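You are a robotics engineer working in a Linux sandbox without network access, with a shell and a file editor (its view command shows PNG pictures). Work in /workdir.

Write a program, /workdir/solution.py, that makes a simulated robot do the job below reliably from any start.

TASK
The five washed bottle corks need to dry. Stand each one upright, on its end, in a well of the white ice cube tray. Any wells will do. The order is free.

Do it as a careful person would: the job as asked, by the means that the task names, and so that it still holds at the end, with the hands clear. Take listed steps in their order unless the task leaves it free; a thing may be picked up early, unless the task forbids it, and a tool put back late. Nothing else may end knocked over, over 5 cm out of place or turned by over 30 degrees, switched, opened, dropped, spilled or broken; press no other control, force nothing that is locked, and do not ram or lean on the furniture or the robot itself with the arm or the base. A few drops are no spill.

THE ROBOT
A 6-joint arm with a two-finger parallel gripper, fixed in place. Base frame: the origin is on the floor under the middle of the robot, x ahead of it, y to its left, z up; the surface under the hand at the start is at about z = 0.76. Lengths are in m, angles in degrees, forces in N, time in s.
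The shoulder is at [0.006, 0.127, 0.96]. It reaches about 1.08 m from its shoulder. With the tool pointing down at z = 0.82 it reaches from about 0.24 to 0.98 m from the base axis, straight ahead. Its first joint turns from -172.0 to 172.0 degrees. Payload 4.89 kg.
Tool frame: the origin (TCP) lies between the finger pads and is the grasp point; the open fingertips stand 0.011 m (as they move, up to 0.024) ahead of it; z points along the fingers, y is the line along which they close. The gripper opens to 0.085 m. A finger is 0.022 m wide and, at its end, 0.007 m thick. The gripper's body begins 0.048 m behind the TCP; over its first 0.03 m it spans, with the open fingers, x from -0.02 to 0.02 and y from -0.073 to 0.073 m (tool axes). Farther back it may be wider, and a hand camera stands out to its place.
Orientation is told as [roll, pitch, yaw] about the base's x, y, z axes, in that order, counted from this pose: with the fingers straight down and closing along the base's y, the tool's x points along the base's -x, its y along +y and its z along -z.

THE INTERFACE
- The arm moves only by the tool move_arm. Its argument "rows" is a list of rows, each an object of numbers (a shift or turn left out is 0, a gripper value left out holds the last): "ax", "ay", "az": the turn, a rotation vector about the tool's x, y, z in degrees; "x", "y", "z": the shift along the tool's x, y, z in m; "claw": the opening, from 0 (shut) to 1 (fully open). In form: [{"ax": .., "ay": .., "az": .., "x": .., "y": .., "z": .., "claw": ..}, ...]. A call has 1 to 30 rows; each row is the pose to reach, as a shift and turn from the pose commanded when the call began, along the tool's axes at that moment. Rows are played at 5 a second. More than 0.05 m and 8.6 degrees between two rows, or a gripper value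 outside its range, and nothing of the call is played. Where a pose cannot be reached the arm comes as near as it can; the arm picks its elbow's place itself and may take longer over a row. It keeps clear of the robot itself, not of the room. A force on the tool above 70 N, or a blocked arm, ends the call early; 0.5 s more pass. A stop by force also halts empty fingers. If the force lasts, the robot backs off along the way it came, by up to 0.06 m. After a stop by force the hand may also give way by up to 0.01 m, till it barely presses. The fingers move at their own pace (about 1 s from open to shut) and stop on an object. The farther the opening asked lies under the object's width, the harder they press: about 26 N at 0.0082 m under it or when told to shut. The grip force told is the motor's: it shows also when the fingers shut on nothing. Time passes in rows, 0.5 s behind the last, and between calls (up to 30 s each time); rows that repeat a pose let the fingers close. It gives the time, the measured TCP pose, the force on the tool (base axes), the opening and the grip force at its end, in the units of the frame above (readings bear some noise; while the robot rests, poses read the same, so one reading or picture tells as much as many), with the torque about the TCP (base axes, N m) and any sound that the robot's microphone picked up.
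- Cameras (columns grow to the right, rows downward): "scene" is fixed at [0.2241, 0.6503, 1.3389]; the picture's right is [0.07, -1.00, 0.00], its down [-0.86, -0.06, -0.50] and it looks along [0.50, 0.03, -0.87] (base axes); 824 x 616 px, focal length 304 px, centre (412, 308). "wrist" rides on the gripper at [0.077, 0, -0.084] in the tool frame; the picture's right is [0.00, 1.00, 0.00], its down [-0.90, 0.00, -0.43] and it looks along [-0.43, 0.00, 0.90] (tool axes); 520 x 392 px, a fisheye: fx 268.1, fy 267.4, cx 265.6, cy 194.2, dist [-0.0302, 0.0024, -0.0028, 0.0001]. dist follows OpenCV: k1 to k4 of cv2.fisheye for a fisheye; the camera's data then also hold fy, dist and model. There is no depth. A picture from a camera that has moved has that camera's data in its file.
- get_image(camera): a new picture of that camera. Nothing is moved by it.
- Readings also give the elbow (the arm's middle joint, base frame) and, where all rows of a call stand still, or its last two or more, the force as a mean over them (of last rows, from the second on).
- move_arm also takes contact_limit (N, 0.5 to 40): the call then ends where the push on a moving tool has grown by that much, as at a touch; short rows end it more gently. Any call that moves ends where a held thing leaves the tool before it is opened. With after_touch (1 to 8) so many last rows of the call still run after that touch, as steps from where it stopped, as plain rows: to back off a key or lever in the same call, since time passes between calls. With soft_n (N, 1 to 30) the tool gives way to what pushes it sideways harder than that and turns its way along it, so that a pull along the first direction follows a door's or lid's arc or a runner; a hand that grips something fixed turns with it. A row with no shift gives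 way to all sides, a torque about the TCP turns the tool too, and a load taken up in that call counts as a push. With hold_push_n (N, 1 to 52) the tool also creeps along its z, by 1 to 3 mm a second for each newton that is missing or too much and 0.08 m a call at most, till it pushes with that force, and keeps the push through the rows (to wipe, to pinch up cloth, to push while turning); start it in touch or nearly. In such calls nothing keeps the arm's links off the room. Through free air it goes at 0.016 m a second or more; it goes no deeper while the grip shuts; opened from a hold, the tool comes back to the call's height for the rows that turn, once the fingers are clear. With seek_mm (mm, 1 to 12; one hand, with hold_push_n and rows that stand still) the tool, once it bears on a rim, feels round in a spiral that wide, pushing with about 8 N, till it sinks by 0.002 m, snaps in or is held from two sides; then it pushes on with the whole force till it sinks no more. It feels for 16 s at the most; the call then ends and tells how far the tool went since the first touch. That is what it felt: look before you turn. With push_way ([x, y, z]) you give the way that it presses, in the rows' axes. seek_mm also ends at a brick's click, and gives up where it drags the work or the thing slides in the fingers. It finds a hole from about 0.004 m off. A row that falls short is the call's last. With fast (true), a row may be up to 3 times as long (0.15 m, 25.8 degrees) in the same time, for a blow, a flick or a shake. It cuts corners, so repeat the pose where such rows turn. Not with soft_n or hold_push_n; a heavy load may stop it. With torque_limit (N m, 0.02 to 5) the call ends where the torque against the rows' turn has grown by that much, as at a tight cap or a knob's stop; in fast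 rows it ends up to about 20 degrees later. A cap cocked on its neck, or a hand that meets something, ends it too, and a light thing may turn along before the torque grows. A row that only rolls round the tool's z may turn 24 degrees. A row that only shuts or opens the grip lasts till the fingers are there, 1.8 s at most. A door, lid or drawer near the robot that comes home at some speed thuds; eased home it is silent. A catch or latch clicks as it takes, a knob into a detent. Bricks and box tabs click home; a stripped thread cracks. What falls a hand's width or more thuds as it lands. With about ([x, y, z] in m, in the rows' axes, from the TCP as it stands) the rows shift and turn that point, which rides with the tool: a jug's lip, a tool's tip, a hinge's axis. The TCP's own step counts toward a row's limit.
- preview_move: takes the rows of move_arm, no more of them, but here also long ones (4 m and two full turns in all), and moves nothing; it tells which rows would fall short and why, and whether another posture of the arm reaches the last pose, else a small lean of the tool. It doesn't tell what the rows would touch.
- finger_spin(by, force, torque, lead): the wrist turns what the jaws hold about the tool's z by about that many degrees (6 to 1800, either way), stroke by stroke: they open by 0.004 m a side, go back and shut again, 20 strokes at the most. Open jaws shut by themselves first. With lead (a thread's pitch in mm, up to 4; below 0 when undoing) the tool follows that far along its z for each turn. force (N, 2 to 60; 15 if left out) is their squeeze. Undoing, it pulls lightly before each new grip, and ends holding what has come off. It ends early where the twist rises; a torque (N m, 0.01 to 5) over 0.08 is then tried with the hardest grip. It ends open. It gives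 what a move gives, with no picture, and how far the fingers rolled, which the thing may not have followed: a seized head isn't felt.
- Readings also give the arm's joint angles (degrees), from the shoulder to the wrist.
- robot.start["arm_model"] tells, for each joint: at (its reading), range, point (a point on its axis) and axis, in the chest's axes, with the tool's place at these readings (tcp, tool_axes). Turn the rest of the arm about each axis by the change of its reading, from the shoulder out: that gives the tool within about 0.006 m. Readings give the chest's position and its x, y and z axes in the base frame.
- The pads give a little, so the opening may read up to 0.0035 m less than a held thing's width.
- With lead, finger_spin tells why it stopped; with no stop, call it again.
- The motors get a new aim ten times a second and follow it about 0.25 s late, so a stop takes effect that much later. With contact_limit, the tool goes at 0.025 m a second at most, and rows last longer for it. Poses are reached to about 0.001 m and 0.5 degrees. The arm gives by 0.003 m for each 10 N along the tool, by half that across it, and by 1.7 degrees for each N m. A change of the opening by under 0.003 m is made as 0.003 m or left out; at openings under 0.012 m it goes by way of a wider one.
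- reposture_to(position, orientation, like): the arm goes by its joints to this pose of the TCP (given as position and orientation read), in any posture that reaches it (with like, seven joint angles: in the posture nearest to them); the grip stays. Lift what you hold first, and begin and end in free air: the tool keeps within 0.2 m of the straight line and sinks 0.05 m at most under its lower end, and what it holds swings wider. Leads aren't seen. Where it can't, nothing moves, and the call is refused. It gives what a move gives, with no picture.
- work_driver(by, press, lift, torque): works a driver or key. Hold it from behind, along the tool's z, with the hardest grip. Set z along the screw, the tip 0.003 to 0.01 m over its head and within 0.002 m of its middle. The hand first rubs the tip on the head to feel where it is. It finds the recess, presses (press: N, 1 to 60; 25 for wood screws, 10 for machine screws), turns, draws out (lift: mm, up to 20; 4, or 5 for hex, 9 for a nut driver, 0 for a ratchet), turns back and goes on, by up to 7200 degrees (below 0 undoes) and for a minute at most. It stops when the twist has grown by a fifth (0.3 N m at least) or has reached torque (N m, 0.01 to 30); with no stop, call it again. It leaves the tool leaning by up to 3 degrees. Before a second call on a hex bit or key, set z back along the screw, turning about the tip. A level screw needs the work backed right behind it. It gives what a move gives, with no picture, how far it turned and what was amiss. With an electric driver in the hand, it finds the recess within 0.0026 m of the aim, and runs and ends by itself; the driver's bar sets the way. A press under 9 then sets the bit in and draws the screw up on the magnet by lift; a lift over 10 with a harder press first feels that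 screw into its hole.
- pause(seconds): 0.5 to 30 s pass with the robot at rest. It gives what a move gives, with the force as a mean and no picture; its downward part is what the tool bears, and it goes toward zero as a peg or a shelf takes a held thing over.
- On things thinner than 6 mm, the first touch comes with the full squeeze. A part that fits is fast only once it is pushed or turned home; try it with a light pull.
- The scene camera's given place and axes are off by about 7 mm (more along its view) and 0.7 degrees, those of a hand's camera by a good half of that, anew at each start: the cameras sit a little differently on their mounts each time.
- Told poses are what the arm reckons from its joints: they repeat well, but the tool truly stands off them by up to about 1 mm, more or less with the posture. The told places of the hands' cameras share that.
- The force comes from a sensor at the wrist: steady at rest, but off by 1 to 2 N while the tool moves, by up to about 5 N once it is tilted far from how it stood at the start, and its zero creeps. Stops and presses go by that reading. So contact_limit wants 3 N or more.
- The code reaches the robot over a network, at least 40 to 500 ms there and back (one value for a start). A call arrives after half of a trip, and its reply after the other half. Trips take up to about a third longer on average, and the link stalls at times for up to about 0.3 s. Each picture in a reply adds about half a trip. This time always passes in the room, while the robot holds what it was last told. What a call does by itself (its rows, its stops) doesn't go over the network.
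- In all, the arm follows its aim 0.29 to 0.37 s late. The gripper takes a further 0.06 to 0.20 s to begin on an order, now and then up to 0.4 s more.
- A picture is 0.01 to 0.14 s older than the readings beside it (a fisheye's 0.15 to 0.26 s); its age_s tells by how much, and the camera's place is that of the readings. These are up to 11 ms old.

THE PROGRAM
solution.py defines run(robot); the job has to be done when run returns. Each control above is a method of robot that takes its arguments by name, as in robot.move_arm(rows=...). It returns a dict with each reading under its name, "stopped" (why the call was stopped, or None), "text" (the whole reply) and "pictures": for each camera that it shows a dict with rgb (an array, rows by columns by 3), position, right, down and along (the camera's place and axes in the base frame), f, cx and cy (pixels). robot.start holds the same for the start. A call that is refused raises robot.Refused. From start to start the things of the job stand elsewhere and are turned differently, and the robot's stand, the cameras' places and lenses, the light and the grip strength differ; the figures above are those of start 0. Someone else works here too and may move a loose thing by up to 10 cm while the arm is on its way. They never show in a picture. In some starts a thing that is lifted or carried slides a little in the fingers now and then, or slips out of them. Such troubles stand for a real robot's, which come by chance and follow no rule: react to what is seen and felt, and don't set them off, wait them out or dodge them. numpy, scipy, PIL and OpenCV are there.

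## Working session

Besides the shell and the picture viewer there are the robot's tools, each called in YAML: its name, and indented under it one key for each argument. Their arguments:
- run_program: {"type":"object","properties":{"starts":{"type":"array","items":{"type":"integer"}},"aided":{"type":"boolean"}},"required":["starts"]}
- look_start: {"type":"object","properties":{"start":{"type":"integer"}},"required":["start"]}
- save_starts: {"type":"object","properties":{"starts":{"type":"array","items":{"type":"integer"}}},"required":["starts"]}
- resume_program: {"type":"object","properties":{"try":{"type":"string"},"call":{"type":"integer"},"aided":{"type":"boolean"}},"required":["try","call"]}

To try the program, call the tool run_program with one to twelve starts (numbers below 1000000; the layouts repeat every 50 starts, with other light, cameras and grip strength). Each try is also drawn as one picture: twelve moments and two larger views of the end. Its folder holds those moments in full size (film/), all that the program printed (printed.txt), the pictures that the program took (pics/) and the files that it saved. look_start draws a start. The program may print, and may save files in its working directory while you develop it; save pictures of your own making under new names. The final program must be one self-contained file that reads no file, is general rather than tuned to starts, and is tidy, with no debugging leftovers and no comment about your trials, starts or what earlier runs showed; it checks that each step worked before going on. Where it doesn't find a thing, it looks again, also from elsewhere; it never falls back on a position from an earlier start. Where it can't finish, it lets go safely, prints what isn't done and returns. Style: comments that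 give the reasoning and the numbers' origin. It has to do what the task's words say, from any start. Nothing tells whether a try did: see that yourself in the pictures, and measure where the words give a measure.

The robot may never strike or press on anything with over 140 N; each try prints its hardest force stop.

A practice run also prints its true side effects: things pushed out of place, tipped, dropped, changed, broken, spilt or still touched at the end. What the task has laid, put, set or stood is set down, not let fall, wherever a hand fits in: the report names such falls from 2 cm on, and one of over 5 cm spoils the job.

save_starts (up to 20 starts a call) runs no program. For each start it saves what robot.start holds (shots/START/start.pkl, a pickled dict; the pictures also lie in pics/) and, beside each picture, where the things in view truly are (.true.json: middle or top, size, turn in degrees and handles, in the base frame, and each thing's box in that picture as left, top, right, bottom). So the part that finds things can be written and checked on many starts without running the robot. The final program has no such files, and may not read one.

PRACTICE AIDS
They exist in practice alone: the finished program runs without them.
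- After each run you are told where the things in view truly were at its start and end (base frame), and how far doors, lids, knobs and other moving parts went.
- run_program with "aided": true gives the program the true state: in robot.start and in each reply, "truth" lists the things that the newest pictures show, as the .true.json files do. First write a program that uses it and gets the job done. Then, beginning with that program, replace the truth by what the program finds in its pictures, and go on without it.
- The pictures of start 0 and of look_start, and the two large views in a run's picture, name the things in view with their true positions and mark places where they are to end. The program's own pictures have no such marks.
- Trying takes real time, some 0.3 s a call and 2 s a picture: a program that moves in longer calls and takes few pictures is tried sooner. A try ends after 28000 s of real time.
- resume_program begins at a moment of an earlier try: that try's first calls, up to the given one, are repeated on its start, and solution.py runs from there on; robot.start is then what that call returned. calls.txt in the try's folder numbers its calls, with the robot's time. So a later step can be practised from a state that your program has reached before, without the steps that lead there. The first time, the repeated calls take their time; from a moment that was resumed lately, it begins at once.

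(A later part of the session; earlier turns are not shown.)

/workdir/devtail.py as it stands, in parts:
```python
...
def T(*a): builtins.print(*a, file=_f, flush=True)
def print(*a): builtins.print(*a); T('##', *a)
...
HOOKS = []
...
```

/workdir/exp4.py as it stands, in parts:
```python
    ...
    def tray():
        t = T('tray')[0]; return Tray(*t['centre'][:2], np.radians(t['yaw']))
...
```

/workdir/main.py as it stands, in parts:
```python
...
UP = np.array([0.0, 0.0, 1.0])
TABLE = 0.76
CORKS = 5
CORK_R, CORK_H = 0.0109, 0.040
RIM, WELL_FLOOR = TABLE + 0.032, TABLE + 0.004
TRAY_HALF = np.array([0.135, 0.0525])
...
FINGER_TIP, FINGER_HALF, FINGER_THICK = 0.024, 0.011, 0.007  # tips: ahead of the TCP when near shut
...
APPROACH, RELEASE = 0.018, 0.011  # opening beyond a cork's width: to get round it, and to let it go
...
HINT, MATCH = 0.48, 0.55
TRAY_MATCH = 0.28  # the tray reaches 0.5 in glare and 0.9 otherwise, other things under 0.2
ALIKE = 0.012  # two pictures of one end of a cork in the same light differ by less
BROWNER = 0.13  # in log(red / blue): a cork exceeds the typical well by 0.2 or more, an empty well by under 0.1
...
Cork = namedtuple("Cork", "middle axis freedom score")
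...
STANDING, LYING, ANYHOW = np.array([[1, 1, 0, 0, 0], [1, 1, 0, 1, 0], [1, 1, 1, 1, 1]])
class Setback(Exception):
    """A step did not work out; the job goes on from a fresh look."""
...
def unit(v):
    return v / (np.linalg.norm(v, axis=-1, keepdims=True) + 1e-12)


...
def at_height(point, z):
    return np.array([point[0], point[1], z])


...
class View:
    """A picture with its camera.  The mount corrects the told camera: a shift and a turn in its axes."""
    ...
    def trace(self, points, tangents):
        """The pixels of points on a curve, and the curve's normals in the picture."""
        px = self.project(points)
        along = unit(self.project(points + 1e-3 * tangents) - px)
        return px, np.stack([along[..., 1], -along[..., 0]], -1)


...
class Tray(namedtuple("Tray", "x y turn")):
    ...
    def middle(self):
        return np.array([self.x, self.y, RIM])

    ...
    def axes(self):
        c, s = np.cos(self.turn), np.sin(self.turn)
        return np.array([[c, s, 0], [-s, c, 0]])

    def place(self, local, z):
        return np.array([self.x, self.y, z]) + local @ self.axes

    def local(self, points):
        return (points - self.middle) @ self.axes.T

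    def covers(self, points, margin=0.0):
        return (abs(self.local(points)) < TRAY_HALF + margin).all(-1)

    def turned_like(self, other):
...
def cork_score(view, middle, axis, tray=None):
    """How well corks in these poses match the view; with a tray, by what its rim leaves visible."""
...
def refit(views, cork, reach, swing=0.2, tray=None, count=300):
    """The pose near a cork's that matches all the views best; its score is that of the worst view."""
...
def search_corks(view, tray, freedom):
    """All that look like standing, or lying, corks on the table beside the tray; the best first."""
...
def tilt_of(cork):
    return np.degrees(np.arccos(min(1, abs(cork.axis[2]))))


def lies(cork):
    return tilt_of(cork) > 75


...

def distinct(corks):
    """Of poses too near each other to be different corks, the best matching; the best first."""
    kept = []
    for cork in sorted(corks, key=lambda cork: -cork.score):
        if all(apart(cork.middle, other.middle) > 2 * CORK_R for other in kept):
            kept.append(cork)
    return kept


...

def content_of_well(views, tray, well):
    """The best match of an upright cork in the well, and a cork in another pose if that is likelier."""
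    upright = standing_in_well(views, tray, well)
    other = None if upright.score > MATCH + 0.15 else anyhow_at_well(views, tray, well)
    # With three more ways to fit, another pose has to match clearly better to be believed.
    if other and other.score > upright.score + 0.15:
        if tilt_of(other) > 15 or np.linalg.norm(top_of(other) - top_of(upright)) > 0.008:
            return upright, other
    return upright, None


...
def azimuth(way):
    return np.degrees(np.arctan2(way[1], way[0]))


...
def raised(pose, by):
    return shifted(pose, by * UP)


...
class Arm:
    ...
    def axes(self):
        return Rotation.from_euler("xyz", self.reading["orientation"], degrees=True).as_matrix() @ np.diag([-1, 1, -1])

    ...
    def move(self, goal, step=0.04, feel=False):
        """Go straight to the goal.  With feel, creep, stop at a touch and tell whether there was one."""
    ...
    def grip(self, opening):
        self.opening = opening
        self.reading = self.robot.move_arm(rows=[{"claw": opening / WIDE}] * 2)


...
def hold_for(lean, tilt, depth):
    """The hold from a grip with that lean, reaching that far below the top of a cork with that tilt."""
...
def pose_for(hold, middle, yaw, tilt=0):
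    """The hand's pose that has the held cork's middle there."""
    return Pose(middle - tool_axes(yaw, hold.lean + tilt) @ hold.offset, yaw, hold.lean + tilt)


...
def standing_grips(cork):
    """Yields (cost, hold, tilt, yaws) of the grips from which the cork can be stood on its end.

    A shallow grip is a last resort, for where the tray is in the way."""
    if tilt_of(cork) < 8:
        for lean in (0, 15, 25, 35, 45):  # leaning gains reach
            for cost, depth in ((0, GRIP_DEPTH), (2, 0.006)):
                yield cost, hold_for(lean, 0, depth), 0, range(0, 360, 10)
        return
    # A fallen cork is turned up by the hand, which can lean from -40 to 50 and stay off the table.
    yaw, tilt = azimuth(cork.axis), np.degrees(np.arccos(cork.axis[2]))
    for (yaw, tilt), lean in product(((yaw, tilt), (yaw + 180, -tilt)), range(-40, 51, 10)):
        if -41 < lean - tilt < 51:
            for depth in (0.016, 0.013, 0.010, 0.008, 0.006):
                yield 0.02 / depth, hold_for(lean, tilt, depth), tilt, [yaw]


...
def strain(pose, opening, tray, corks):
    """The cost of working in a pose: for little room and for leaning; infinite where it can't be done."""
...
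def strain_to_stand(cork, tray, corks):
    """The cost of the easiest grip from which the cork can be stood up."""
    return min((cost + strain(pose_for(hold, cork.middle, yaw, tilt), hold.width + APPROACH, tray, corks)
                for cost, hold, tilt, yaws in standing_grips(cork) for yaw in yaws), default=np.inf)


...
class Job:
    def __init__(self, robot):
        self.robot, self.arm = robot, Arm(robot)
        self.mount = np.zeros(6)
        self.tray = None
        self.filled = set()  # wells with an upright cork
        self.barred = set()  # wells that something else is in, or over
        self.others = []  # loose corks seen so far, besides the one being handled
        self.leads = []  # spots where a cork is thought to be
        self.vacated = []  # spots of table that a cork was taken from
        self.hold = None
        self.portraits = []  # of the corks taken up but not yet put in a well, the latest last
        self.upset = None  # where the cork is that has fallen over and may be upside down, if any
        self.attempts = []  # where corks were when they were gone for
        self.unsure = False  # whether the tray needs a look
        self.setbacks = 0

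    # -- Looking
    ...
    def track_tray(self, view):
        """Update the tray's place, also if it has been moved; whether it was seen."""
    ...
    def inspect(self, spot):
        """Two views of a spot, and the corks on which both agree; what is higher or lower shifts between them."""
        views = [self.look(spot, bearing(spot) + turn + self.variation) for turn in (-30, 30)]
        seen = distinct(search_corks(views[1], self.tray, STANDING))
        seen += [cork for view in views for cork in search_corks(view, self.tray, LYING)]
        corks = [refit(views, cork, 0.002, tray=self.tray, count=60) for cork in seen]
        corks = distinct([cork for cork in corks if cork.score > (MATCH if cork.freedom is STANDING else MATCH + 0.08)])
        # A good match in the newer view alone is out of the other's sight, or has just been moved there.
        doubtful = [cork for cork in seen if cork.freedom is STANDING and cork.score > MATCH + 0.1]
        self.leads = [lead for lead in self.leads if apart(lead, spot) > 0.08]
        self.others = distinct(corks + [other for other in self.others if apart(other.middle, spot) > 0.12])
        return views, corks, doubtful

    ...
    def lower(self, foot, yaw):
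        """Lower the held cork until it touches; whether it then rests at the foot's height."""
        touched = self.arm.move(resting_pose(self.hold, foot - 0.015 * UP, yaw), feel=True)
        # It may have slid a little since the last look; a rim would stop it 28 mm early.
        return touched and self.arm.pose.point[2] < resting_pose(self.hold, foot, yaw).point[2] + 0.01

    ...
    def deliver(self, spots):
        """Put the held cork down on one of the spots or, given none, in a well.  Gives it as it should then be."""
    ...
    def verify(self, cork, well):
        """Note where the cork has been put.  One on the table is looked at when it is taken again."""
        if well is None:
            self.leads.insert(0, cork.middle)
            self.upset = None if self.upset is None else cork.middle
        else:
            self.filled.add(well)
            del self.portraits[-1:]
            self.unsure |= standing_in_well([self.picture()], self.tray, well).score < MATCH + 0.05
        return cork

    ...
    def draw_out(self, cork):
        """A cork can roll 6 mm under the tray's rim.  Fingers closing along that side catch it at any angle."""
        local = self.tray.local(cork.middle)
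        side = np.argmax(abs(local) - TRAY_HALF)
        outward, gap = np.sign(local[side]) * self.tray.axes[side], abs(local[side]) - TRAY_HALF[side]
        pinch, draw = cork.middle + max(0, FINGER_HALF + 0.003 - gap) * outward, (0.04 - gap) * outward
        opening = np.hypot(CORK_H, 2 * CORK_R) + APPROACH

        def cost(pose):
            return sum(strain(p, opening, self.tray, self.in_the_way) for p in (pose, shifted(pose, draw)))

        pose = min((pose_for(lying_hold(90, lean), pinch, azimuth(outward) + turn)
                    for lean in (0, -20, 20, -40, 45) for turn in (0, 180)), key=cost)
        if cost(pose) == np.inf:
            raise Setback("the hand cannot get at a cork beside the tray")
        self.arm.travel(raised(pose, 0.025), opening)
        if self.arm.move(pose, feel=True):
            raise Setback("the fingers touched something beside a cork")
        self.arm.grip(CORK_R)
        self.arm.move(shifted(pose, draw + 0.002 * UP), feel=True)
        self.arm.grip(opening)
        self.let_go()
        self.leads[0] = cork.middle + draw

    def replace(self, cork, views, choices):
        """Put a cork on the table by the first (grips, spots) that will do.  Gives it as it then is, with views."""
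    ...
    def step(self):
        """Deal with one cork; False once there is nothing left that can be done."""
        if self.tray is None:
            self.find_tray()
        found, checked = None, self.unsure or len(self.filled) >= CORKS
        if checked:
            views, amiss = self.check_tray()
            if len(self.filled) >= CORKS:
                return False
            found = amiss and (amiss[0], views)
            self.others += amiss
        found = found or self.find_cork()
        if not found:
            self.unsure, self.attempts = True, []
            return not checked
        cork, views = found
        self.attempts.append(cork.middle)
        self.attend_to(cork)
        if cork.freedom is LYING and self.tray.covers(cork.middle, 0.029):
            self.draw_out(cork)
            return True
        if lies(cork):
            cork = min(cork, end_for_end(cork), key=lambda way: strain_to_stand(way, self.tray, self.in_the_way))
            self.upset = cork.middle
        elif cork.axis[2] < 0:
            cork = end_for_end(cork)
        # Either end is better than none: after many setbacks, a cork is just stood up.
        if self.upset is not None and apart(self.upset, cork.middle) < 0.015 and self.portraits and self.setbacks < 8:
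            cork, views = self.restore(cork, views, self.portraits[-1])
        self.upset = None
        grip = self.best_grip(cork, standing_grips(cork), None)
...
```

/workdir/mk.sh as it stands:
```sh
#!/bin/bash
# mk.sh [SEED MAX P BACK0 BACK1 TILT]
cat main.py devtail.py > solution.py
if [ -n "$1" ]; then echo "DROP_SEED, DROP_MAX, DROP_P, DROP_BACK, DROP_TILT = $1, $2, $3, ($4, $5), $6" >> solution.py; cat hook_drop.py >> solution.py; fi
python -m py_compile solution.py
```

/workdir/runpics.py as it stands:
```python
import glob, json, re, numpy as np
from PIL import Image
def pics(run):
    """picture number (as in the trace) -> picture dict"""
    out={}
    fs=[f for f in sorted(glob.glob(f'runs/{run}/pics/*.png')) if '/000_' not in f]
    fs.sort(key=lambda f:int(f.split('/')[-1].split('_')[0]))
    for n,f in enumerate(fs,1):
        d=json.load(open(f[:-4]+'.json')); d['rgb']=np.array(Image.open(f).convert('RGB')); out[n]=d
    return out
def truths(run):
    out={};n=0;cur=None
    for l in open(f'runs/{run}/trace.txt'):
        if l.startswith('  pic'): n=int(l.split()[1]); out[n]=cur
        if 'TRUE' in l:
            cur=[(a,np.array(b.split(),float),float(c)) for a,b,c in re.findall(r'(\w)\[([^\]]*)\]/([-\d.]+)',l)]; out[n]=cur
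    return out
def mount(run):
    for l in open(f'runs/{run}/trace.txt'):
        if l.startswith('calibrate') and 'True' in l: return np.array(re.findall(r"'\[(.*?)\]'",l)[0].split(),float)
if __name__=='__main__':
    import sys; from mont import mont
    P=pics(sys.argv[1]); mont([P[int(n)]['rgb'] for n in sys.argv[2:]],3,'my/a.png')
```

```bash
cd /workdir && python - <<'EOF'
s = open('main.py').read()
def rep(a, b):
    global s
    assert s.count(a) == 1, (s.count(a), a)
    s = s.replace(a, b)
rep('''        corks = distinct([cork for cork in corks if cork.score > (MATCH if cork.freedom is STANDING else MATCH + 0.08)])
''', '''        corks = distinct([cork for cork in corks if believable(cork, views, self.tray, self.lenience)])
''')
rep('''def distinct(corks):''', '''def believable(cork, views, tray, lenience):
    """Grain, shadows and table edges mimic a lying cork up to a mean score of 0.66, a standing one hardly."""
    if cork.freedom is STANDING:
        return cork.score > MATCH - lenience
    corners = cork.middle + [a * CORK_H / 2 * cork.axis + b * CORK_R * np.cross(cork.axis, UP) for a in (-1, 1) for b in (-1, 1)]
    mean = np.mean([cork_score(view, cork.middle, cork.axis, tray) for view in views])
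    return cork.score > MATCH - lenience and mean > MATCH + 0.12 - lenience and not tray.covers(corners, -0.009).any()


def distinct(corks):''')
rep('''        self.setbacks = 0
''', '''        self.lenience = 0  # towards poor matches, once a whole search has been in vain
        self.setbacks = 0
''')
rep('''            self.unsure, self.attempts = True, []
            return not checked
''', '''            searched_twice = self.lenience > 0
            self.unsure, self.attempts, self.lenience = True, [], 0.07
            return not searched_twice
''')
rep('''        found, checked = None, self.unsure or len(self.filled) >= CORKS
        if checked:
''', '''        found = None
        if self.unsure or len(self.filled) >= CORKS:
''')
rep('''            del self.portraits[-1:]
''', '''            self.lenience = 0
            del self.portraits[-1:]
''')
open('main.py', 'w').write(s)
EOF
cat > hook_edge.py <<'EOF'

def edge_drops(p, j):
    """Practice only: let corks go just beside the tray, tilted towards it."""
    rng = np.random.default_rng(int(1e4 * abs(p.start['position'][0] + p.start['position'][1])) + DROP_SEED)
    state = {'n': 0}; deliver = Job.deliver
    def deliver2(self, spots):
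        if spots is None and state['n'] < DROP_MAX and rng.random() < DROP_P:
            for _ in range(300):
                side = int(rng.random() < .8); sg = rng.choice([-1, 1]); local = rng.uniform(-1, 1, 2) * TRAY_HALF
                local[side] = sg * (TRAY_HALF[side] + rng.uniform(*DROP_BACK)); out = sg * self.tray.axes[side]
                if out @ unit(self.arm.pose.point - self.tray.middle) < -.2: continue
                turn = rng.choice([0, 180]); yaw = azimuth(out) + turn + rng.uniform(-70, 70) * (rng.random() < .6)
                tilt = rng.uniform(.6, 1) * DROP_TILT * (1 if turn else -1)
                pose = pose_for(self.hold, self.tray.place(local, TABLE + .026), yaw, tilt)
                if -41 < pose.lean < 51 and strain(pose, .04, self.tray, self.in_the_way) < 12: break
            else: return deliver(self, spots)
            state['n'] += 1
            self.arm.move(raised(pose, .045)); self.arm.move(pose, feel=True)
            self.arm.grip(.04); self.arm.move(raised(self.arm.pose, .05)); self.arm.grip(0)
            T('DROP', local, tilt)
            raise Setback('injected drop')
        return deliver(self, spots)
    Job.deliver = deliver2
HOOKS.append(edge_drops)
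EOF
sed -i 's/cat hook_drop.py/cat hook_${7:-drop}.py/' mk.sh; ./mk.sh 0 2 0.7 0.016 0.034 45 edge
```

```text
(no output)
```

run_program:
  starts: [5,6,8,36]
  aided: true

```text
start 5: the program ran to its end; ended at 360 s after 143 calls; force stops 0; side effects: none; picture: runs/021_start5/film.png
truly, at the start (base frame, m): cork middle [0.683, 0.556, 0.78], turned -104.0 degrees; ice cube tray middle [0.425, 0.69, 0.776], turned -3.0 degrees; cork middle [0.843, 0.508, 0.78], turned 87.0 degrees; cork middle [0.535, 0.53, 0.78], turned -39.0 degrees; cork middle [0.193, 0.391, 0.78], turned 10.0 degrees; cork middle [0.194, 0.567, 0.78], turned -99.0 degrees
truly, at the end (base frame, m): cork middle [0.497, 0.707, 0.784], turned -117.0 degrees; ice cube tray middle [0.425, 0.69, 0.776], turned -3.0 degrees; cork middle [0.529, 0.663, 0.784], turned 91.0 degrees; cork middle [0.321, 0.718, 0.784], turned -43.0 degrees; cork middle [0.354, 0.671, 0.784], turned 6.0 degrees; cork middle [0.425, 0.668, 0.784], turned -101.0 degrees; round loaf middle [0.45, 0.9, 0.812], turned -90.0 degrees; spoon middle [0.22, 0.91, 0.764], turned 0.0 degrees; cider cup middle [0.723, 0.841, 0.789], turned -127.0 degrees; breakfast bowl middle [0.22, 1.03, 0.792], turned 23.0 degrees; jam jar middle [0.52, 1.09, 0.809], turned -24.0 degrees
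Setback: a cork is not where it was.
All five corks stand upright in wells of the tray.

start 6: the program ran to its end; ended at 1245 s after 409 calls; force stops 0; side effects: cork tipped; cork tipped; picture: runs/021_start6/film.png
truly, at the start (base frame, m): cork middle [0.667, 0.521, 0.78], turned 108.0 degrees; ice cube tray middle [0.407, 0.602, 0.776], turned -176.0 degrees; cork middle [0.475, 0.385, 0.78], turned -89.0 degrees; cork middle [0.67, 0.39, 0.78], turned 34.0 degrees; cork middle [0.588, 0.518, 0.78], turned -16.0 degrees; cork middle [0.408, 0.486, 0.78], turned -58.0 degrees
truly, at the end (base frame, m): cork middle [0.405, 0.625, 0.784], turned 91.0 degrees; ice cube tray middle [0.407, 0.603, 0.776], turned -177.0 degrees; cork middle [0.391, 0.53, 0.771], turned -178.0 degrees; cork middle [0.301, 0.619, 0.784], turned 26.0 degrees; cork middle [0.337, 0.575, 0.784], turned -6.0 degrees; cork middle [0.34, 0.528, 0.771], turned 175.0 degrees
Setback: injected drop.
Setback: injected drop.
Setback: the hand touched something on its way down.
Setback: the hand touched something on its way down.
Setback: the hand touched something on its way down.
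Setback: the cork slipped out of the fingers.
Setback: the hand cannot get at a cork beside the tray.
Setback: the fingers touched something beside a cork.
Setback: the hand cannot get at a cork beside the tray.
Setback: the fingers touched something beside a cork.
Setback: the hand cannot get at a cork beside the tray.
Setback: the hand cannot get at a cork beside the tray.
Not done: only 3 of the 5 corks stand in wells of the tray.

start 8: the program ran to its end; ended at 744 s after 259 calls; force stops 0; side effects: none; picture: runs/021_start8/film.png
truly, at the start (base frame, m): cork middle [0.904, 0.452, 0.78], turned 63.0 degrees; ice cube tray middle [0.528, 0.548, 0.776], turned 9.0 degrees; cork middle [0.621, 0.284, 0.78], turned -65.0 degrees; cork middle [0.519, 0.313, 0.78], turned -167.0 degrees; cork middle [0.321, 0.548, 0.78], turned -15.0 degrees; cork middle [0.269, 0.588, 0.78], turned 82.0 degrees
truly, at the end (base frame, m): cork middle [0.531, 0.524, 0.784], turned 112.0 degrees; ice cube tray middle [0.528, 0.548, 0.776], turned 9.0 degrees; cork middle [0.462, 0.514, 0.784], turned -37.0 degrees; cork middle [0.561, 0.575, 0.784], turned -134.0 degrees; cork middle [0.422, 0.554, 0.784], turned 54.0 degrees; cork middle [0.49, 0.565, 0.784], turned 88.0 degrees; round loaf middle [0.55, 0.8, 0.812], turned -90.0 degrees; spoon middle [0.32, 0.81, 0.764], turned 0.0 degrees; cider cup middle [0.823, 0.74, 0.789], turned -127.0 degrees; breakfast bowl middle [0.32, 0.93, 0.792], turned 23.0 degrees
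Setback: injected drop.
Setback: a cork is not where it was.
Setback: injected drop.
Setback: the cork slipped out of the fingers.
All five corks stand upright in wells of the tray.

start 36: the program ran to its end; ended at 632 s after 239 calls; force stops 0; side effects: cork tipped; picture: runs/021_start36/film.png
truly, at the start (base frame, m): cork middle [0.75, 0.484, 0.78], turned 81.0 degrees; ice cube tray middle [0.401, 0.563, 0.776], turned -13.0 degrees; cork middle [0.572, 0.396, 0.78], turned 38.0 degrees; cork middle [0.361, 0.269, 0.78], turned -78.0 degrees; cork middle [0.412, 0.348, 0.78], turned -103.0 degrees; cork middle [0.324, 0.447, 0.78], turned 0.0 degrees
truly, at the end (base frame, m): cork middle [0.441, 0.58, 0.784], turned 118.0 degrees; ice cube tray middle [0.401, 0.566, 0.776], turned -12.0 degrees; cork middle [0.328, 0.558, 0.784], turned 78.0 degrees; cork middle [0.372, 0.595, 0.784], turned -39.0 degrees; cork middle [0.397, 0.542, 0.784], turned -86.0 degrees; cork middle [0.303, 0.61, 0.784], turned -41.0 degrees; round loaf middle [0.45, 0.8, 0.812], turned -90.0 degrees; spoon middle [0.22, 0.81, 0.764], turned 0.0 degrees; cider cup middle [0.723, 0.741, 0.789], turned -127.0 degrees; breakfast bowl middle [0.22, 0.93, 0.792], turned 23.0 degrees; jam jar middle [0.52, 0.99, 0.809], turned -24.0 degrees
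Setback: injected drop.
Setback: injected drop.
Setback: a cork is not where it was.
All five corks stand upright in wells of the tray.
```

```bash
cd /workdir && cat > tr2.sh <<'EOF'
#!/bin/bash
# tr2.sh RUN N [width]: N lines after each drop or slip, with the true poses of corks that aren't upright
awk '/TRUE/{s=""; n=split($0,a,/c\[/); for(i=2;i<=n;i++){split(a[i],b,/\]\//); t=b[2]+0; if(t>3) s=s" ["b[1]"]/"t}; if(s!=last){print "   odd:" s; last=s}; next} {print}' runs/$1/trace.txt | grep -v -e '  pic' -e ' mv#' -e see_hold -e '^verify' -e back_off -e change_of_top -e '^track_tray.*True' -e '^lower.*True' -e '^replace' -e '  well .* 0\.[789].) ' | cut -c1-${3:-190} | sed 's/0\.\([0-9]\{3\}\)[0-9]/.\1/g; s/  [0-9.]*s$//' | awk -v N=$2 '/DROP|slipped/{c=N} c-->0'
EOF
chmod +x tr2.sh; ./tr2.sh 021_start6 60 | head -100
```

```text
DROP [-.0697221 -.0797955] -4.3215990350055
## Setback: injected drop.
   odd: [0.342 0.524 0.783]/41
check_tray () -> ((V12, V13), ()) set() 0.3s
inspect ([.341 .525 .780]) -> ((V14, V15), (C([.474 .384 .780] t0 S 0.81), C([.586 .517 .780] t0 S 0.75)), (C([.474 .384 .780] t0 S 0.84), C([.587 .516 .780] t0
inspect ([.473 .385 .780]) -> ((V16, V17), (C([.474 .386 .780] t0 S 0.70), C([.343 .522 .780] t0 S 0.55)), (C([.474 .386 .780] t0 S 0.70)))
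best_grip (C([.474 .386 .780] t0 S 0.70)) -> (([-.000 .000 .033], 0, None), 90, 0)
  close (V16, V17, V18) C([.475 .386 .780] t0 S 0.67) 0.83
  close (V17, V18, V19) C([.474 .385 .780] t0 S 0.67) 0.82
DROP [-.0164558 -.0845776] 44.91314692244537
## Setback: injected drop.
   odd: [0.391 0.53 0.771]/90 [0.342 0.524 0.783]/42
check_tray () -> ((V20, V21), ()) set() 0.3s
inspect ([.394 .523 .780]) -> ((V22, V23), (C([.391 .530 .770] t90 L 0.81), C([.668 .389 .780] t0 S 0.59)), (C([.587 .517 .780] t0 S 0.82), C([.666 .520 .780] t
## Setback: the hand touched something on its way down.
   odd: [0.391 0.53 0.771]/90 [0.342 0.525 0.783]/42
inspect ([.391 .530 .770]) -> ((V24, V25), (C([.391 .529 .770] t90 L 0.79), C([.587 .518 .780] t0 S 0.78), C([.666 .520 .780] t0 S 0.73)), (C([.587 .518 .780] t
## Setback: the hand touched something on its way down.
   odd: [0.391 0.53 0.771]/90 [0.342 0.525 0.782]/44
inspect ([.391 .529 .770]) -> ((V26, V27), (C([.391 .529 .770] t90 L 0.79), C([.666 .520 .780] t0 S 0.79), C([.587 .517 .780] t0 S 0.79)), (C([.587 .517 .780] t
## Setback: the hand touched something on its way down.
   odd: [0.391 0.53 0.771]/90 [0.342 0.525 0.782]/46
inspect ([.391 .529 .770]) -> ((V28, V29), (C([.390 .529 .770] t90 L 0.80)), (C([.587 .518 .780] t0 S 0.82)))
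inspect ([.587 .517 .780]) -> ((V30, V31), (C([.668 .390 .780] t0 S 0.81), C([.666 .521 .780] t0 S 0.75), C([.587 .518 .780] t0 S 0.70)), (C([.666 .521 .780] t0
best_grip (C([.587 .518 .780] t0 S 0.70)) -> (([-.000 .000 .033], 0, None), 70, 0)
  close (V30, V31, V32) C([.587 .519 .780] t0 S 0.71) 0.80
  close (V31, V32, V33) C([.587 .519 .780] t0 S 0.71) 0.75
## Setback: the cork slipped out of the fingers.
check_tray () -> ((V34, V35), ()) set() 0.3s
inspect ([.492 .552 .780]) -> ((V36, V37), (C([.390 .530 .770] t90 L 0.80), C([.560 .528 .780] t0 S 0.80), C([.666 .520 .780] t0 S 0.73)), (C([.666 .521 .780] t
inspect ([.668 .389 .780]) -> ((V38, V39), (C([.561 .528 .780] t0 S 0.87), C([.667 .521 .780] t0 S 0.80), C([.669 .391 .780] t0 S 0.70)), (C([.561 .528 .780] t0
best_grip (C([.669 .391 .780] t0 S 0.70)) -> (([-.000 .000 .033], 0, None), 100, 0)
  close (V38, V39, V40) C([.669 .391 .780] t0 S 0.69) 0.76
  close (V39, V40, V41) C([.669 .391 .780] t0 S 0.69) 0.77
   odd: [0.391 0.53 0.771]/90 [0.342 0.526 0.782]/47
inspect ([.666 .521 .780]) -> ((V44, V45), (C([.561 .529 .780] t0 S 0.87), C([.666 .522 .780] t0 S 0.82)), (C([.561 .529 .780] t0 S 0.88), C([.666 .522 .780] t0
best_grip (C([.666 .522 .780] t0 S 0.82)) -> (([-.000 .000 .033], 0, None), 100, 0)
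  close (V44, V45, V46) C([.666 .522 .780] t0 S 0.74) 0.74
  close (V45, V46, V47) C([.667 .521 .780] t0 S 0.77) 0.80
   odd: [0.391 0.53 0.771]/90 [0.342 0.526 0.782]/48
inspect ([.560 .528 .780]) -> ((V50, V51), (C([.561 .529 .780] t0 S 0.79), C([.390 .530 .770] t90 L 0.66)), (C([.562 .529 .780] t0 S 0.81)))
best_grip (C([.561 .529 .780] t0 S 0.79)) -> (([-.000 .000 .033], 0, None), 100, 0)
  close (V50, V51, V52) C([.560 .529 .780] t0 S 0.78) 0.83
  close (V51, V52, V53) C([.560 .528 .780] t0 S 0.78) 0.82
   odd: [0.391 0.53 0.771]/90 [0.342 0.527 0.781]/52
inspect ([.547 .612 .780]) -> ((V57, V58), (C([.390 .530 .770] t90 L 0.58)), ())
inspect ([.446 .662 .780]) -> ((V59, V60), (C([.390 .531 .770] t90 L 0.68)), ())
inspect ([.443 .667 .780]) -> ((V61, V62), (C([.390 .531 .770] t90 L 0.63)), ())
inspect ([.349 .502 .780]) -> ((V63, V64), (C([.390 .530 .770] t90 L 0.78)), ())
inspect ([.538 .832 .780]) -> ((V65, V66), (), ())
inspect ([.181 .760 .780]) -> ((V67, V68), (), ())
inspect ([.656 .487 .780]) -> ((V69, V70), (), ())
inspect ([.254 .338 .780]) -> ((V71, V72), (), ())
inspect ([.549 .311 .780]) -> ((V73, V74), (), ())
inspect ([.278 .934 .780]) -> ((V75, V76), (), ())
inspect ([.757 .659 .780]) -> ((V77, V78), (), ())
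inspect ([.428 .126 .780]) -> ((V79, V80), (), ())
inspect ([.790 .243 .780]) -> ((V81, V82), (), ())
inspect ([.917 .431 .780]) -> ((V83, V84), (), ())
inspect ([.638 .048 .780]) -> ((V85, V86), (), ())
inspect ([1.0055 .166 .780]) -> ((V87, V88), (), ())
check_tray () -> ((V89, V90), ()) {1, 2, 7} 0.4s
inspect ([.574 .745 .780]) -> ((V92, V93), (), ())
inspect ([.443 .667 .780]) -> ((V94, V95), (C([.390 .531 .770] t90 L 0.60)), ())
inspect ([.390 .531 .770]) -> ((V96, V97), (C([.391 .529 .770] t90 L 0.81), C([.342 .525 .770] t90 L 0.60)), ())
## Setback: the hand cannot get at a cork beside the tray.
inspect ([.391 .529 .770]) -> ((V98, V99), (C([.391 .529 .770] t90 L 0.79)), ())
## Setback: the fingers touched something beside a cork.
   odd: [0.391 0.53 0.771]/90 [0.34 0.528 0.771]/90
inspect ([.391 .529 .770]) -> ((V100, V101), (C([.390 .530 .770] t90 L 0.80), C([.340 .528 .770] t90 L 0.74)), ())
## Setback: the hand cannot get at a cork beside the tray.
inspect ([.390 .530 .770]) -> ((V102, V103), (C([.391 .530 .770] t90 L 0.78), C([.339 .528 .770] t90 L 0.71)), ())
## Setback: the fingers touched something beside a cork.
inspect ([.339 .528 .770]) -> ((V104, V105), (C([.391 .530 .770] t90 L 0.77), C([.340 .528 .770] t90 L 0.75), C([.530 .664 .770] t90 L 0.61)), ())
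## Setback: the hand cannot get at a cork beside the tray.
inspect ([.340 .528 .770]) -> ((V106, V107), (C([.391 .529 .770] t90 L 0.82), C([.339 .528 .770] t90 L 0.77)), (C([.338 .515 .780] t0 S 0.67)))
## Setback: the hand cannot get at a cork beside the tray.
inspect ([.339 .528 .770]) -> ((V108, V109), (C([.391 .529 .770] t90 L 0.77), C([.340 .529 .770] t90 L 0.73), C([.530 .664 .770] t90 L 0.59)), ())
inspect ([.530 .664 .770]) -> ((V110, V111), (), ())
inspect ([.688 .697 .780]) -> ((V113, V114), (), ())
inspect ([.797 -.173 .780]) -> ((V115, V116), (), ())
inspect ([.713 .705 .780]) -> ((V117, V118), (), ())
inspect ([.443 .667 .780]) -> ((V119, V120), (C([.390 .531 .770] t90 L 0.76)), ())
inspect ([.348 .502 .780]) -> ((V121, V122), (C([.391 .530 .770] t90 L 0.79), C([.340 .529 .770] t90 L 0.74)), (C([.391 .517 .780] t0 S 0.66)))
inspect ([.391 .517 .780]) -> ((V123, V124), (C([.391 .529 .770] t90 L 0.82), C([.339 .528 .770] t90 L 0.74)), ())
inspect ([.538 .832 .780]) -> ((V125, V126), (), ())
inspect ([.656 .487 .780]) -> ((V127, V128), (C([.389 .532 .770] t90 L 0.64)), ())
```

```bash
cd /workdir && ./tr2.sh 021_start36 26; echo; ./tr2.sh 021_start8 16
```

```text
DROP [-.0662189  .0691611] -33.56388490953809
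## Setback: injected drop.
check_tray () -> ((V12, V13), ()) set() 0.3s
inspect ([.450 .486 .780]) -> ((V14, V15), (C([.447 .473 .780] t0 S 0.89), C([.411 .350 .780] t0 S 0.75), C([.569 .398 .780] t0 S 0.63)), (C([.447 .473 .780] t0
best_grip (C([.447 .473 .780] t0 S 0.89)) -> (([-.000 .000 .033], 0, None), 90, 0)
  close (V14, V15, V16) C([.447 .474 .780] t0 S 0.88) 0.90
  close (V15, V16, V17) C([.448 .473 .780] t0 S 0.90) 0.93
DROP [.0513399 .0869431] 42.15611158537101
## Setback: injected drop.
   odd: [0.337 0.506 0.771]/90
check_tray () -> ((V18, V19), ()) set() 0.3s
inspect ([.335 .498 .780]) -> ((V20, V21), (C([.335 .505 .770] t90 L 0.79), C([.570 .398 .780] t0 S 0.59)), (C([.335 .495 .780] t0 S 0.68)))
draw_out (C([.335 .505 .770] t90 L 0.79)) -> None
   odd: [0.332 0.488 0.771]/90
inspect ([.331 .486 .770]) -> ((V22, V23), (C([.331 .487 .770] t90 L 0.81), C([.570 .398 .780] t0 S 0.59)), (C([.570 .398 .780] t0 S 0.68)))
best_grip (C([.331 .487 .770] t90 L 0.81)) -> (([.002 .000 .027], -40.000, None), -104.047, 90.000)
  close (V22, V23, V24) C([.331 .488 .770] t90 L 0.79) 0.84
  close (V23, V24, V25) C([.331 .488 .770] t90 L 0.80) 0.90
   odd: [0.449 0.474 0.829]/179
   odd: [0.448 0.472 0.78]/180
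inspect ([.448 .473 .780]) -> ((V27, V28), (C([.447 .473 .780] t0 S 0.90), C([.411 .349 .780] t0 S 0.76), C([.570 .398 .780] t0 S 0.64)), (C([.447 .473 .780] t0
unlikeness (C([.447 .473 .780] t0 S 0.90)) -> .010289335
best_grip (C([.447 .473 .780] t0 S 0.90)) -> (([-.000 .000 .033], 0, None), 70, 0)
  close (V27, V28, V31) C([.447 .473 .780] t0 S 0.89) 0.90
  close (V28, V31, V32) C([.447 .472 .780] t0 S 0.88) 0.91
   odd: [0.303 0.61 0.83]/179
   odd: [0.303 0.61 0.784]/180
inspect ([.410 .349 .780]) -> ((V35, V36), (C([.361 .271 .780] t0 S 0.73), C([.570 .397 .780] t0 S 0.72), C([.411 .350 .780] t0 S 0.64)), (C([.570 .397 .780] t0
best_grip (C([.411 .350 .780] t0 S 0.64)) -> (([-.000 .000 .033], 0, None), 70, 0)
  close (V35, V36, V37) C([.411 .350 .780] t0 S 0.64) 0.76
  close (V36, V37, V38) C([.411 .349 .780] t0 S 0.02) 0.02
## Setback: a cork is not where it was.
inspect ([.411 .350 .780]) -> ((V39, V40), (C([.421 .420 .780] t0 S 0.81), C([.361 .271 .780] t0 S 0.75)), (C([.361 .271 .780] t0 S 0.83), C([.421 .419 .780] t0

DROP [.012198  .0818108] -29.83543148392064
## Setback: injected drop.
check_tray () -> ((V12, V13), ()) set() 0.3s
inspect ([.529 .626 .780]) -> ((V14, V15), (C([.526 .637 .780] t0 S 0.77)), (C([.526 .637 .780] t0 S 0.77)))
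best_grip (C([.526 .637 .780] t0 S 0.77)) -> (([-.000 .000 .033], 0, None), 90, 0)
  close (V14, V15, V16) C([.526 .637 .780] t0 S 0.77) 0.82
  close (V15, V16, V17) C([.527 .636 .780] t0 S 0.06) 0.06
## Setback: a cork is not where it was.
inspect ([.526 .637 .780]) -> ((V18, V19), (C([.456 .654 .780] t0 S 0.81)), (C([.456 .654 .780] t0 S 0.82), C([.322 .548 .780] t0 S 0.74)))
inspect ([.321 .549 .780]) -> ((V20, V21), (C([.456 .654 .780] t0 S 0.85), C([.322 .549 .780] t0 S 0.72)), (C([.456 .653 .780] t0 S 0.87), C([.323 .549 .780] t0
best_grip (C([.322 .549 .780] t0 S 0.72)) -> (([-.000 .000 .033], 0, None), 110, 0)
  close (V20, V21, V22) C([.322 .549 .780] t0 S 0.72) 0.80
  close (V21, V22, V23) C([.322 .549 .780] t0 S 0.72) 0.83
DROP [-.1651314  .0501301] -34.22795444332964
## Setback: injected drop.
check_tray () -> ((V24, V25), ()) set() 0.3s
inspect ([.363 .570 .780]) -> ((V26, V27), (C([.352 .574 .780] t0 S 0.75), C([.457 .654 .780] t0 S 0.74)), (C([.456 .654 .780] t0 S 0.79), C([.352 .574 .780] t0
best_grip (C([.352 .574 .780] t0 S 0.75)) -> (([-.000 .000 .033], 0, None), 90, 0)
  close (V26, V27, V28) C([.351 .573 .780] t0 S 0.74) 0.81
  close (V27, V28, V29) C([.352 .573 .780] t0 S 0.74) 0.79
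inspect ([.456 .654 .780]) -> ((V32, V33), (C([.456 .655 .780] t0 S 0.75)), (C([.456 .655 .780] t0 S 0.76)))
best_grip (C([.456 .655 .780] t0 S 0.75)) -> (([-.000 .000 .033], 0, None), 90, 0)
  close (V32, V33, V34) C([.456 .654 .780] t0 S 0.73) 0.78
  close (V33, V34, V35) C([.457 .654 .780] t0 S 0.70) 0.84
inspect ([.520 .312 .780]) -> ((V39, V40), (C([.621 .284 .780] t0 S 0.74), C([.519 .313 .780] t0 S 0.69)), (C([.621 .284 .780] t0 S 0.76), C([.519 .314 .780] t0
best_grip (C([.519 .313 .780] t0 S 0.69)) -> (([-.000 .000 .033], 0, None), 90, 0)
  close (V39, V40, V41) C([.519 .313 .780] t0 S 0.67) 0.78
  close (V40, V41, V42) C([.519 .313 .780] t0 S 0.66) 0.83
## Setback: the cork slipped out of the fingers.
check_tray () -> ((V43, V44), ()) {1, 5} 0.4s
inspect ([.495 .400 .780]) -> ((V45, V46), (C([.621 .284 .780] t0 S 0.74), C([.515 .325 .780] t0 S 0.67)), (C([.621 .284 .780] t0 S 0.78), C([.516 .325 .780] t0
inspect ([.621 .284 .780]) -> ((V47, V48), (C([.516 .324 .780] t0 S 0.76), C([.621 .284 .780] t0 S 0.71)), (C([.516 .324 .780] t0 S 0.79), C([.621 .284 .780] t0
best_grip (C([.621 .284 .780] t0 S 0.71)) -> (([-.000 .000 .033], 0, None), 70, 0)
  close (V47, V48, V49) C([.621 .284 .780] t0 S 0.71) 0.79
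  close (V48, V49, V50) C([.621 .284 .780] t0 S 0.71) 0.78
inspect ([.515 .325 .780]) -> ((V53, V54), (C([.515 .325 .780] t0 S 0.69)), (C([.515 .325 .780] t0 S 0.74)))
best_grip (C([.515 .325 .780] t0 S 0.69)) -> (([-.000 .000 .033], 0, None), 70, 0)
  close (V53, V54, V55) C([.515 .325 .780] t0 S 0.68) 0.82
  close (V54, V55, V56) C([.515 .325 .780] t0 S 0.74) 0.76
inspect ([.871 .329 .780]) -> ((V60, V61), (), ())
inspect ([.687 .672 .780]) -> ((V62, V63), (), ())
inspect ([.712 .679 .780]) -> ((V64, V65), (), ())
inspect ([.730 .664 .780]) -> ((V66, V67), (), ())
inspect ([.169 .480 .780]) -> ((V68, V69), (), ())
```

```bash
cd /workdir && python - <<'EOF'
s = open('main.py').read()
def rep(a, b):
    global s
    assert s.count(a) == 1, (s.count(a), a)
    s = s.replace(a, b)
rep('''def content_of_well(views, tray, well):''', '''def leaning_on_tray(views, tray, near):
    """The best match, near that point, of a cork with its foot on the table and its top on the tray's edge."""
    rng = np.random.default_rng(0)
    axes = unit(rng.normal(size=(30000, 3)) * [1, 1, 0.5] + UP)
    heights = TABLE + CORK_H / 2 * axes[:, 2] + CORK_R * np.hypot(axes[:, 0], axes[:, 1])
    middles = np.c_[near[:2] + rng.uniform(-0.012, 0.012, (len(axes), 2)), heights]
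    gaps = [tray.gap(middles + end * CORK_H / 2 * axes) for end in (-1, 1)]
    leans = (abs(axes[:, 2] - 0.6) < 0.3) & (abs(gaps[1]) < CORK_R + 0.002) & (gaps[0] > gaps[1] + CORK_R)
    middles, axes = middles[leans], axes[leans]
    best = np.argsort(-sum(cork_score(view, middles, axes, tray) for view in views))[:1]
    return [refit(views, Cork(middles[i], axes[i], ANYHOW, 0), 0.001, swing=0.1, tray=tray, count=100) for i in best]


def content_of_well(views, tray, well):''')
rep('''    def covers(self, points, margin=0.0):
        return (abs(self.local(points)) < TRAY_HALF + margin).all(-1)
''', '''    def gap(self, points):
        """How far outside the outline the points are, seen from above."""
        return (abs(self.local(points)) - TRAY_HALF).max(-1)

    def covers(self, points, margin=0.0):
        return self.gap(points) < margin
''')
open('main.py', 'w').write(s)
EOF
cat > w1.py <<'EOF'
from main import *
import runpics as rp, re, sys, time
for run in sys.argv[1:]:
    P=rp.pics(run); T=rp.truths(run); m=rp.mount(run); n=0
    for l in open(f'runs/{run}/trace.txt'):
        if l.startswith(('track_tray','calibrate')) and 'True' in l:
            tray=Tray(*map(float,re.findall(r"'\((.*?)\)'",l)[0].split(',')))
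        if l.startswith('inspect'):
            spot=np.array(re.findall(r'\[(.*?)\]',l)[0].split(),float)
            if tray.gap(spot)>.07 or n>=7: continue
            n+=1
            ns=[int(n) for n in re.findall(r'V(\d+)',l)[:2]]; vs=[View(P[n],m) for n in ns]
            seen=distinct(search_corks(vs[1],tray,STANDING))+[c for v in vs for c in search_corks(v,tray,LYING)]
            near=distinct([c for c in seen if tray.covers(c.middle,.03)])
            print(run,ns,[(t[1].tolist(),t[2]) for t in T[ns[1]] if t[0]=='c' and 0<tray.gap(t[1])<.04])
            for c in near:
                f=refit(vs,c,.002,tray=tray,count=60); t0=time.time()
                for k in leaning_on_tray(vs,tray,c.middle):
                    if k.score>.5: print('    ',np.round(c.middle,3),'%.2f flat %.2f'%(c.score,f.score),'lean',np.round(k.middle,3),'t%.0f'%tilt_of(k),np.round([cork_score(v,k.middle,k.axis,tray) for v in vs],2),'%.1fs'%(time.time()-t0))
EOF
time OMP_NUM_THREADS=1 python w1.py 021_start6 019_start29 019_start1 021_start36
```

```text
021_start6 [8, 9] []
     [0.441 0.66  0.771] 0.52 flat 0.44 lean [0.433 0.656 0.779] t59 [0.53 0.51] 0.1s
021_start6 [14, 15] [([0.342, 0.524, 0.783], 41.0)]
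     [0.344 0.525 0.771] 0.67 flat 0.52 lean [0.342 0.523 0.782] t41 [0.89 0.89] 0.1s
     [0.311 0.539 0.771] 0.48 flat -0.05 lean [0.318 0.527 0.779] t70 [0.53 0.58] 0.1s
021_start6 [22, 23] [([0.391, 0.53, 0.771], 90.0), ([0.342, 0.524, 0.783], 42.0)]
     [0.392 0.53  0.771] 0.82 flat 0.81 lean [0.392 0.532 0.776] t72 [0.85 0.9 ] 0.1s
     [0.342 0.525 0.771] 0.62 flat 0.52 lean [0.342 0.525 0.782] t37 [0.89 0.82] 0.1s
     [0.539 0.655 0.771] 0.57 flat 0.29 lean [0.539 0.653 0.777] t62 [0.65 0.59] 0.1s
     [0.367 0.528 0.771] 0.54 flat 0.48 lean [0.368 0.528 0.778] t73 [0.66 0.71] 0.1s
     [0.543 0.61  0.771] 0.52 flat 0.41 lean [0.542 0.602 0.777] t65 [0.54 0.55] 0.1s
     [0.301 0.651 0.771] 0.48 flat 0.38 lean [0.296 0.649 0.775] t65 [0.51 0.52] 0.1s
021_start6 [24, 25] [([0.391, 0.53, 0.771], 90.0), ([0.342, 0.525, 0.783], 42.0)]
     [0.392 0.531 0.771] 0.85 flat 0.78 lean [0.391 0.531 0.778] t73 [0.88 0.93] 0.1s
     [0.343 0.525 0.771] 0.66 flat 0.49 lean [0.342 0.525 0.782] t39 [0.89 0.85] 0.1s
     [0.545 0.585 0.771] 0.63 flat 0.50 lean [0.543 0.588 0.777] t67 [0.54 0.56] 0.1s
     [0.367 0.528 0.771] 0.56 flat 0.46 lean [0.365 0.534 0.779] t60 [0.6  0.57] 0.1s
     [0.543 0.61  0.771] 0.55 flat 0.49 lean [0.543 0.602 0.777] t65 [0.54 0.55] 0.1s
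021_start6 [26, 27] [([0.391, 0.53, 0.771], 90.0), ([0.342, 0.525, 0.782], 44.0)]
     [0.391 0.53  0.771] 0.82 flat 0.79 lean [0.391 0.532 0.777] t72 [0.9  0.92] 0.1s
     [0.342 0.526 0.771] 0.63 flat 0.49 lean [0.341 0.525 0.782] t42 [0.88 0.85] 0.1s
     [0.539 0.651 0.771] 0.63 flat 0.46 lean [0.528 0.662 0.775] t72 [0.69 0.59] 0.1s
     [0.284 0.65  0.771] 0.58 flat 0.56 lean [0.286 0.648 0.776] t67 [0.6  0.56] 0.1s
     [0.422 0.529 0.771] 0.53 flat 0.34 lean [0.411 0.531 0.778] t74 [0.58 0.56] 0.1s
     [0.366 0.529 0.771] 0.52 flat 0.48 lean [0.367 0.529 0.777] t75 [0.71 0.66] 0.1s
     [0.501 0.662 0.771] 0.51 flat 0.51 lean [0.502 0.66  0.778] t58 [0.59 0.52] 0.1s
     [0.346 0.653 0.771] 0.49 flat 0.49 lean [0.357 0.652 0.777] t59 [0.51 0.53] 0.1s
     [0.422 0.658 0.771] 0.49 flat 0.49 lean [0.428 0.656 0.777] t60 [0.53 0.55] 0.1s
021_start6 [28, 29] [([0.391, 0.53, 0.771], 90.0), ([0.342, 0.525, 0.782], 46.0)]
     [0.392 0.532 0.771] 0.81 flat 0.79 lean [0.391 0.531 0.778] t71 [0.88 0.87] 0.1s
     [0.343 0.526 0.771] 0.65 flat 0.53 lean [0.342 0.526 0.781] t42 [0.9  0.88] 0.1s
     [0.543 0.645 0.771] 0.56 flat 0.49 lean [0.539 0.651 0.776] t68 [0.67 0.6 ] 0.1s
     [0.544 0.61  0.771] 0.53 flat 0.44 lean [0.542 0.613 0.776] t66 [0.54 0.54] 0.1s
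     [0.367 0.528 0.771] 0.52 flat 0.40 lean [0.366 0.536 0.779] t59 [0.59 0.55] 0.1s
021_start6 [30, 31] [([0.391, 0.53, 0.771], 90.0), ([0.342, 0.525, 0.782], 46.0)]
     [0.525 0.664 0.771] 0.63 flat 0.43 lean [0.521 0.661 0.779] t52 [0.69 0.71] 0.1s
     [0.312 0.655 0.771] 0.55 flat 0.27 lean [0.325 0.651 0.777] t72 [0.51 0.56] 0.1s
     [0.363 0.658 0.771] 0.54 flat 0.49 lean [0.375 0.653 0.777] t63 [0.58 0.59] 0.1s
     [0.398 0.66  0.771] 0.53 flat 0.46 lean [0.409 0.655 0.778] t67 [0.57 0.56] 0.1s
019_start29 [14, 15] [([0.265, 0.486, 0.771], 90.0)]
     [0.519 0.522 0.771] 0.60 flat 0.42 lean [0.514 0.523 0.776] t73 [0.51 0.65] 0.1s
019_start29 [27, 28] [([0.333, 0.512, 0.771], 90.0)]
     [0.334 0.513 0.771] 0.87 flat 0.81 lean [0.334 0.514 0.779] t69 [0.64 0.57] 0.2s
019_start29 [32, 33] []
     [0.522 0.522 0.771] 0.57 flat 0.47 lean [0.516 0.521 0.779] t67 [0.54 0.67] 0.1s
019_start29 [68, 69] []
019_start29 [72, 73] []
     [0.521 0.522 0.771] 0.55 flat 0.48 lean [0.518 0.522 0.777] t67 [0.57 0.66] 0.1s
019_start29 [101, 102] []
019_start29 [103, 104] []
     [0.521 0.522 0.771] 0.57 flat 0.54 lean [0.515 0.521 0.778] t69 [0.56 0.7 ] 0.1s
019_start1 [14, 15] [([0.313, 0.529, 0.771], 90.0)]
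019_start1 [22, 23] [([0.313, 0.529, 0.771], 90.0)]
     [0.314 0.529 0.771] 0.86 flat 0.77 lean [0.314 0.527 0.783] t44 [0.6  0.61] 0.1s
     [0.486 0.662 0.771] 0.68 flat 0.51 lean [0.485 0.655 0.78 ] t55 [0.67 0.73] 0.1s
     [0.322 0.551 0.771] 0.68 flat 0.59 lean [0.32  0.548 0.777] t75 [0.6  0.54] 0.1s
     [0.457 0.721 0.771] 0.54 flat 0.52 lean [0.448 0.729 0.78 ] t48 [0.66 0.77] 0.1s
019_start1 [50, 51] [([0.313, 0.529, 0.771], 90.0)]
019_start1 [52, 53] [([0.313, 0.529, 0.771], 90.0)]
     [0.314 0.529 0.771] 0.89 flat 0.76 lean [0.312 0.527 0.778] t77 [0.62 0.76] 0.1s
     [0.485 0.668 0.771] 0.65 flat 0.51 lean [0.485 0.657 0.78 ] t58 [0.73 0.75] 0.1s
021_start36 [14, 15] [([0.448, 0.473, 0.78], 0.0)]
021_start36 [20, 21] [([0.337, 0.506, 0.771], 90.0)]
     [0.335 0.505 0.771] 0.83 flat 0.79 lean [0.336 0.507 0.776] t73 [0.93 0.91] 0.1s
     [0.368 0.513 0.771] 0.57 flat 0.38 lean [0.357 0.504 0.775] t73 [0.55 0.61] 0.2s
     [0.543 0.58  0.771] 0.56 flat 0.10 lean [0.542 0.592 0.781] t61 [0.57 0.53] 0.1s
     [0.314 0.512 0.771] 0.53 flat 0.50 lean [0.314 0.511 0.777] t73 [0.69 0.68] 0.1s
     [0.468 0.608 0.771] 0.50 flat 0.50 lean [0.474 0.604 0.776] t64 [0.54 0.51] 0.1s
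021_start36 [22, 23] [([0.332, 0.488, 0.771], 90.0)]
     [0.529 0.597 0.771] 0.51 flat 0.51 lean [0.525 0.594 0.776] t68 [0.53 0.51] 0.1s
     [0.464 0.61  0.771] 0.51 flat 0.51 lean [0.46  0.608 0.776] t67 [0.54 0.51] 0.1s
021_start36 [27, 28] [([0.448, 0.472, 0.78], 180.0)]
     [0.262 0.568 0.771] 0.68 flat 0.46 lean [0.263 0.565 0.778] t61 [0.6  0.72] 0.1s
     [0.499 0.473 0.771] 0.49 flat 0.44 lean [0.496 0.474 0.778] t75 [0.63 0.57] 0.1s
021_start36 [62, 63] []
real	1m16.922s
user	1m15.762s
sys	0m2.398s
```

```bash
cd /workdir && python - <<'EOF'
s = open('main.py').read()
def rep(a, b):
    global s
    assert s.count(a) == 1, (s.count(a), a)
    s = s.replace(a, b)
rep('''    """The best match, near that point, of a cork with its foot on the table and its top on the tray's edge."""''',
    '''    """The best match, if any, near that point of a cork with its foot on the table and its top on the tray's edge."""''')
rep('(abs(axes[:, 2] - 0.6) < 0.3)', '(abs(axes[:, 2] - 0.7) < 0.2)')
rep('''    """Grain, shadows and table edges mimic a lying cork up to a mean score of 0.66, a standing one hardly."""
    if cork.freedom is STANDING:
        return cork.score > MATCH - lenience
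''', '''    """Grain, shadows and edges mimic a lying cork up to a mean score of 0.66, a leaning one up to 0.75."""
    if cork.freedom is STANDING:
        return cork.score > MATCH - lenience
    if cork.freedom is ANYHOW:
        return cork.score > MATCH + 0.23 - lenience and tilt_of(cork) < 65
''')
rep('''        corks = distinct([cork for cork in corks if believable(''', '''        for cork in distinct([cork for cork in seen if self.tray.covers(cork.middle, 0.03)]):
            corks += leaning_on_tray(views, self.tray, cork.middle)
        corks = distinct([cork for cork in corks if believable(''')
rep('''        local = self.tray.local(cork.middle)
        side = np.argmax(abs(local) - TRAY_HALF)
        outward, gap = np.sign(local[side]) * self.tray.axes[side], abs(local[side]) - TRAY_HALF[side]
        pinch, draw = cork.middle + max(0, FINGER_HALF + 0.003 - gap) * outward, (0.04 - gap) * outward
        opening = np.hypot(CORK_H, 2 * CORK_R) + APPROACH
''', '''        local, gap = self.tray.local(cork.middle), self.tray.gap(cork.middle)
        side = np.argmax(abs(local) - TRAY_HALF)
        outward, slant = np.sign(local[side]) * self.tray.axes[side], abs(cork.axis @ self.tray.axes[1 - side])
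        pinch = at_height(cork.middle, TABLE + CORK_R) + max(0, FINGER_HALF + 0.003 - gap) * outward
        draw = (0.04 - gap) * outward
        opening = CORK_H * slant + 2 * CORK_R * np.sqrt(1 - slant ** 2) + APPROACH
''')
rep('''        if cork.freedom is LYING and self.tray.covers(cork.middle, 0.029):
            self.draw_out(cork)
            return True
        if lies(cork):
''', '''        if cork.freedom is not STANDING and 0 < self.tray.gap(cork.middle) < 0.029 and cork.middle[2] < RIM:
            if lies(cork) or strain_to_stand(cork, self.tray, self.in_the_way) == np.inf:
                self.draw_out(cork)
                return True
        if lies(cork):
''')
rep('''            for depth in (0.016, 0.013, 0.010, 0.008, 0.006):
                yield 0.02 / depth, hold_for(lean, tilt, depth), tilt, [yaw]
''', '''            for depth in (0.016, 0.013, 0.010, 0.008, 0.006, 0.022):
                yield 0.02 / depth + 3 * (depth > CORK_H / 2), hold_for(lean, tilt, depth), tilt, [yaw]
''')
rep("ALIKE = 0.012  # two pictures of one end of a cork in the same light differ by less", "ALIKE = 0.007  # two pictures of one end of a cork in the same light mostly differ by less")
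open('main.py', 'w').write(s)
EOF
./mk.sh 1 2 0.8 0.022 0.032 48 edge; sed -i 's/rng.uniform(.6, 1) \* DROP_TILT/rng.uniform(.8, 1) * DROP_TILT/; s/< 12: break/< 16: break/' solution.py hook_edge.py
```

```text
(no output)
```

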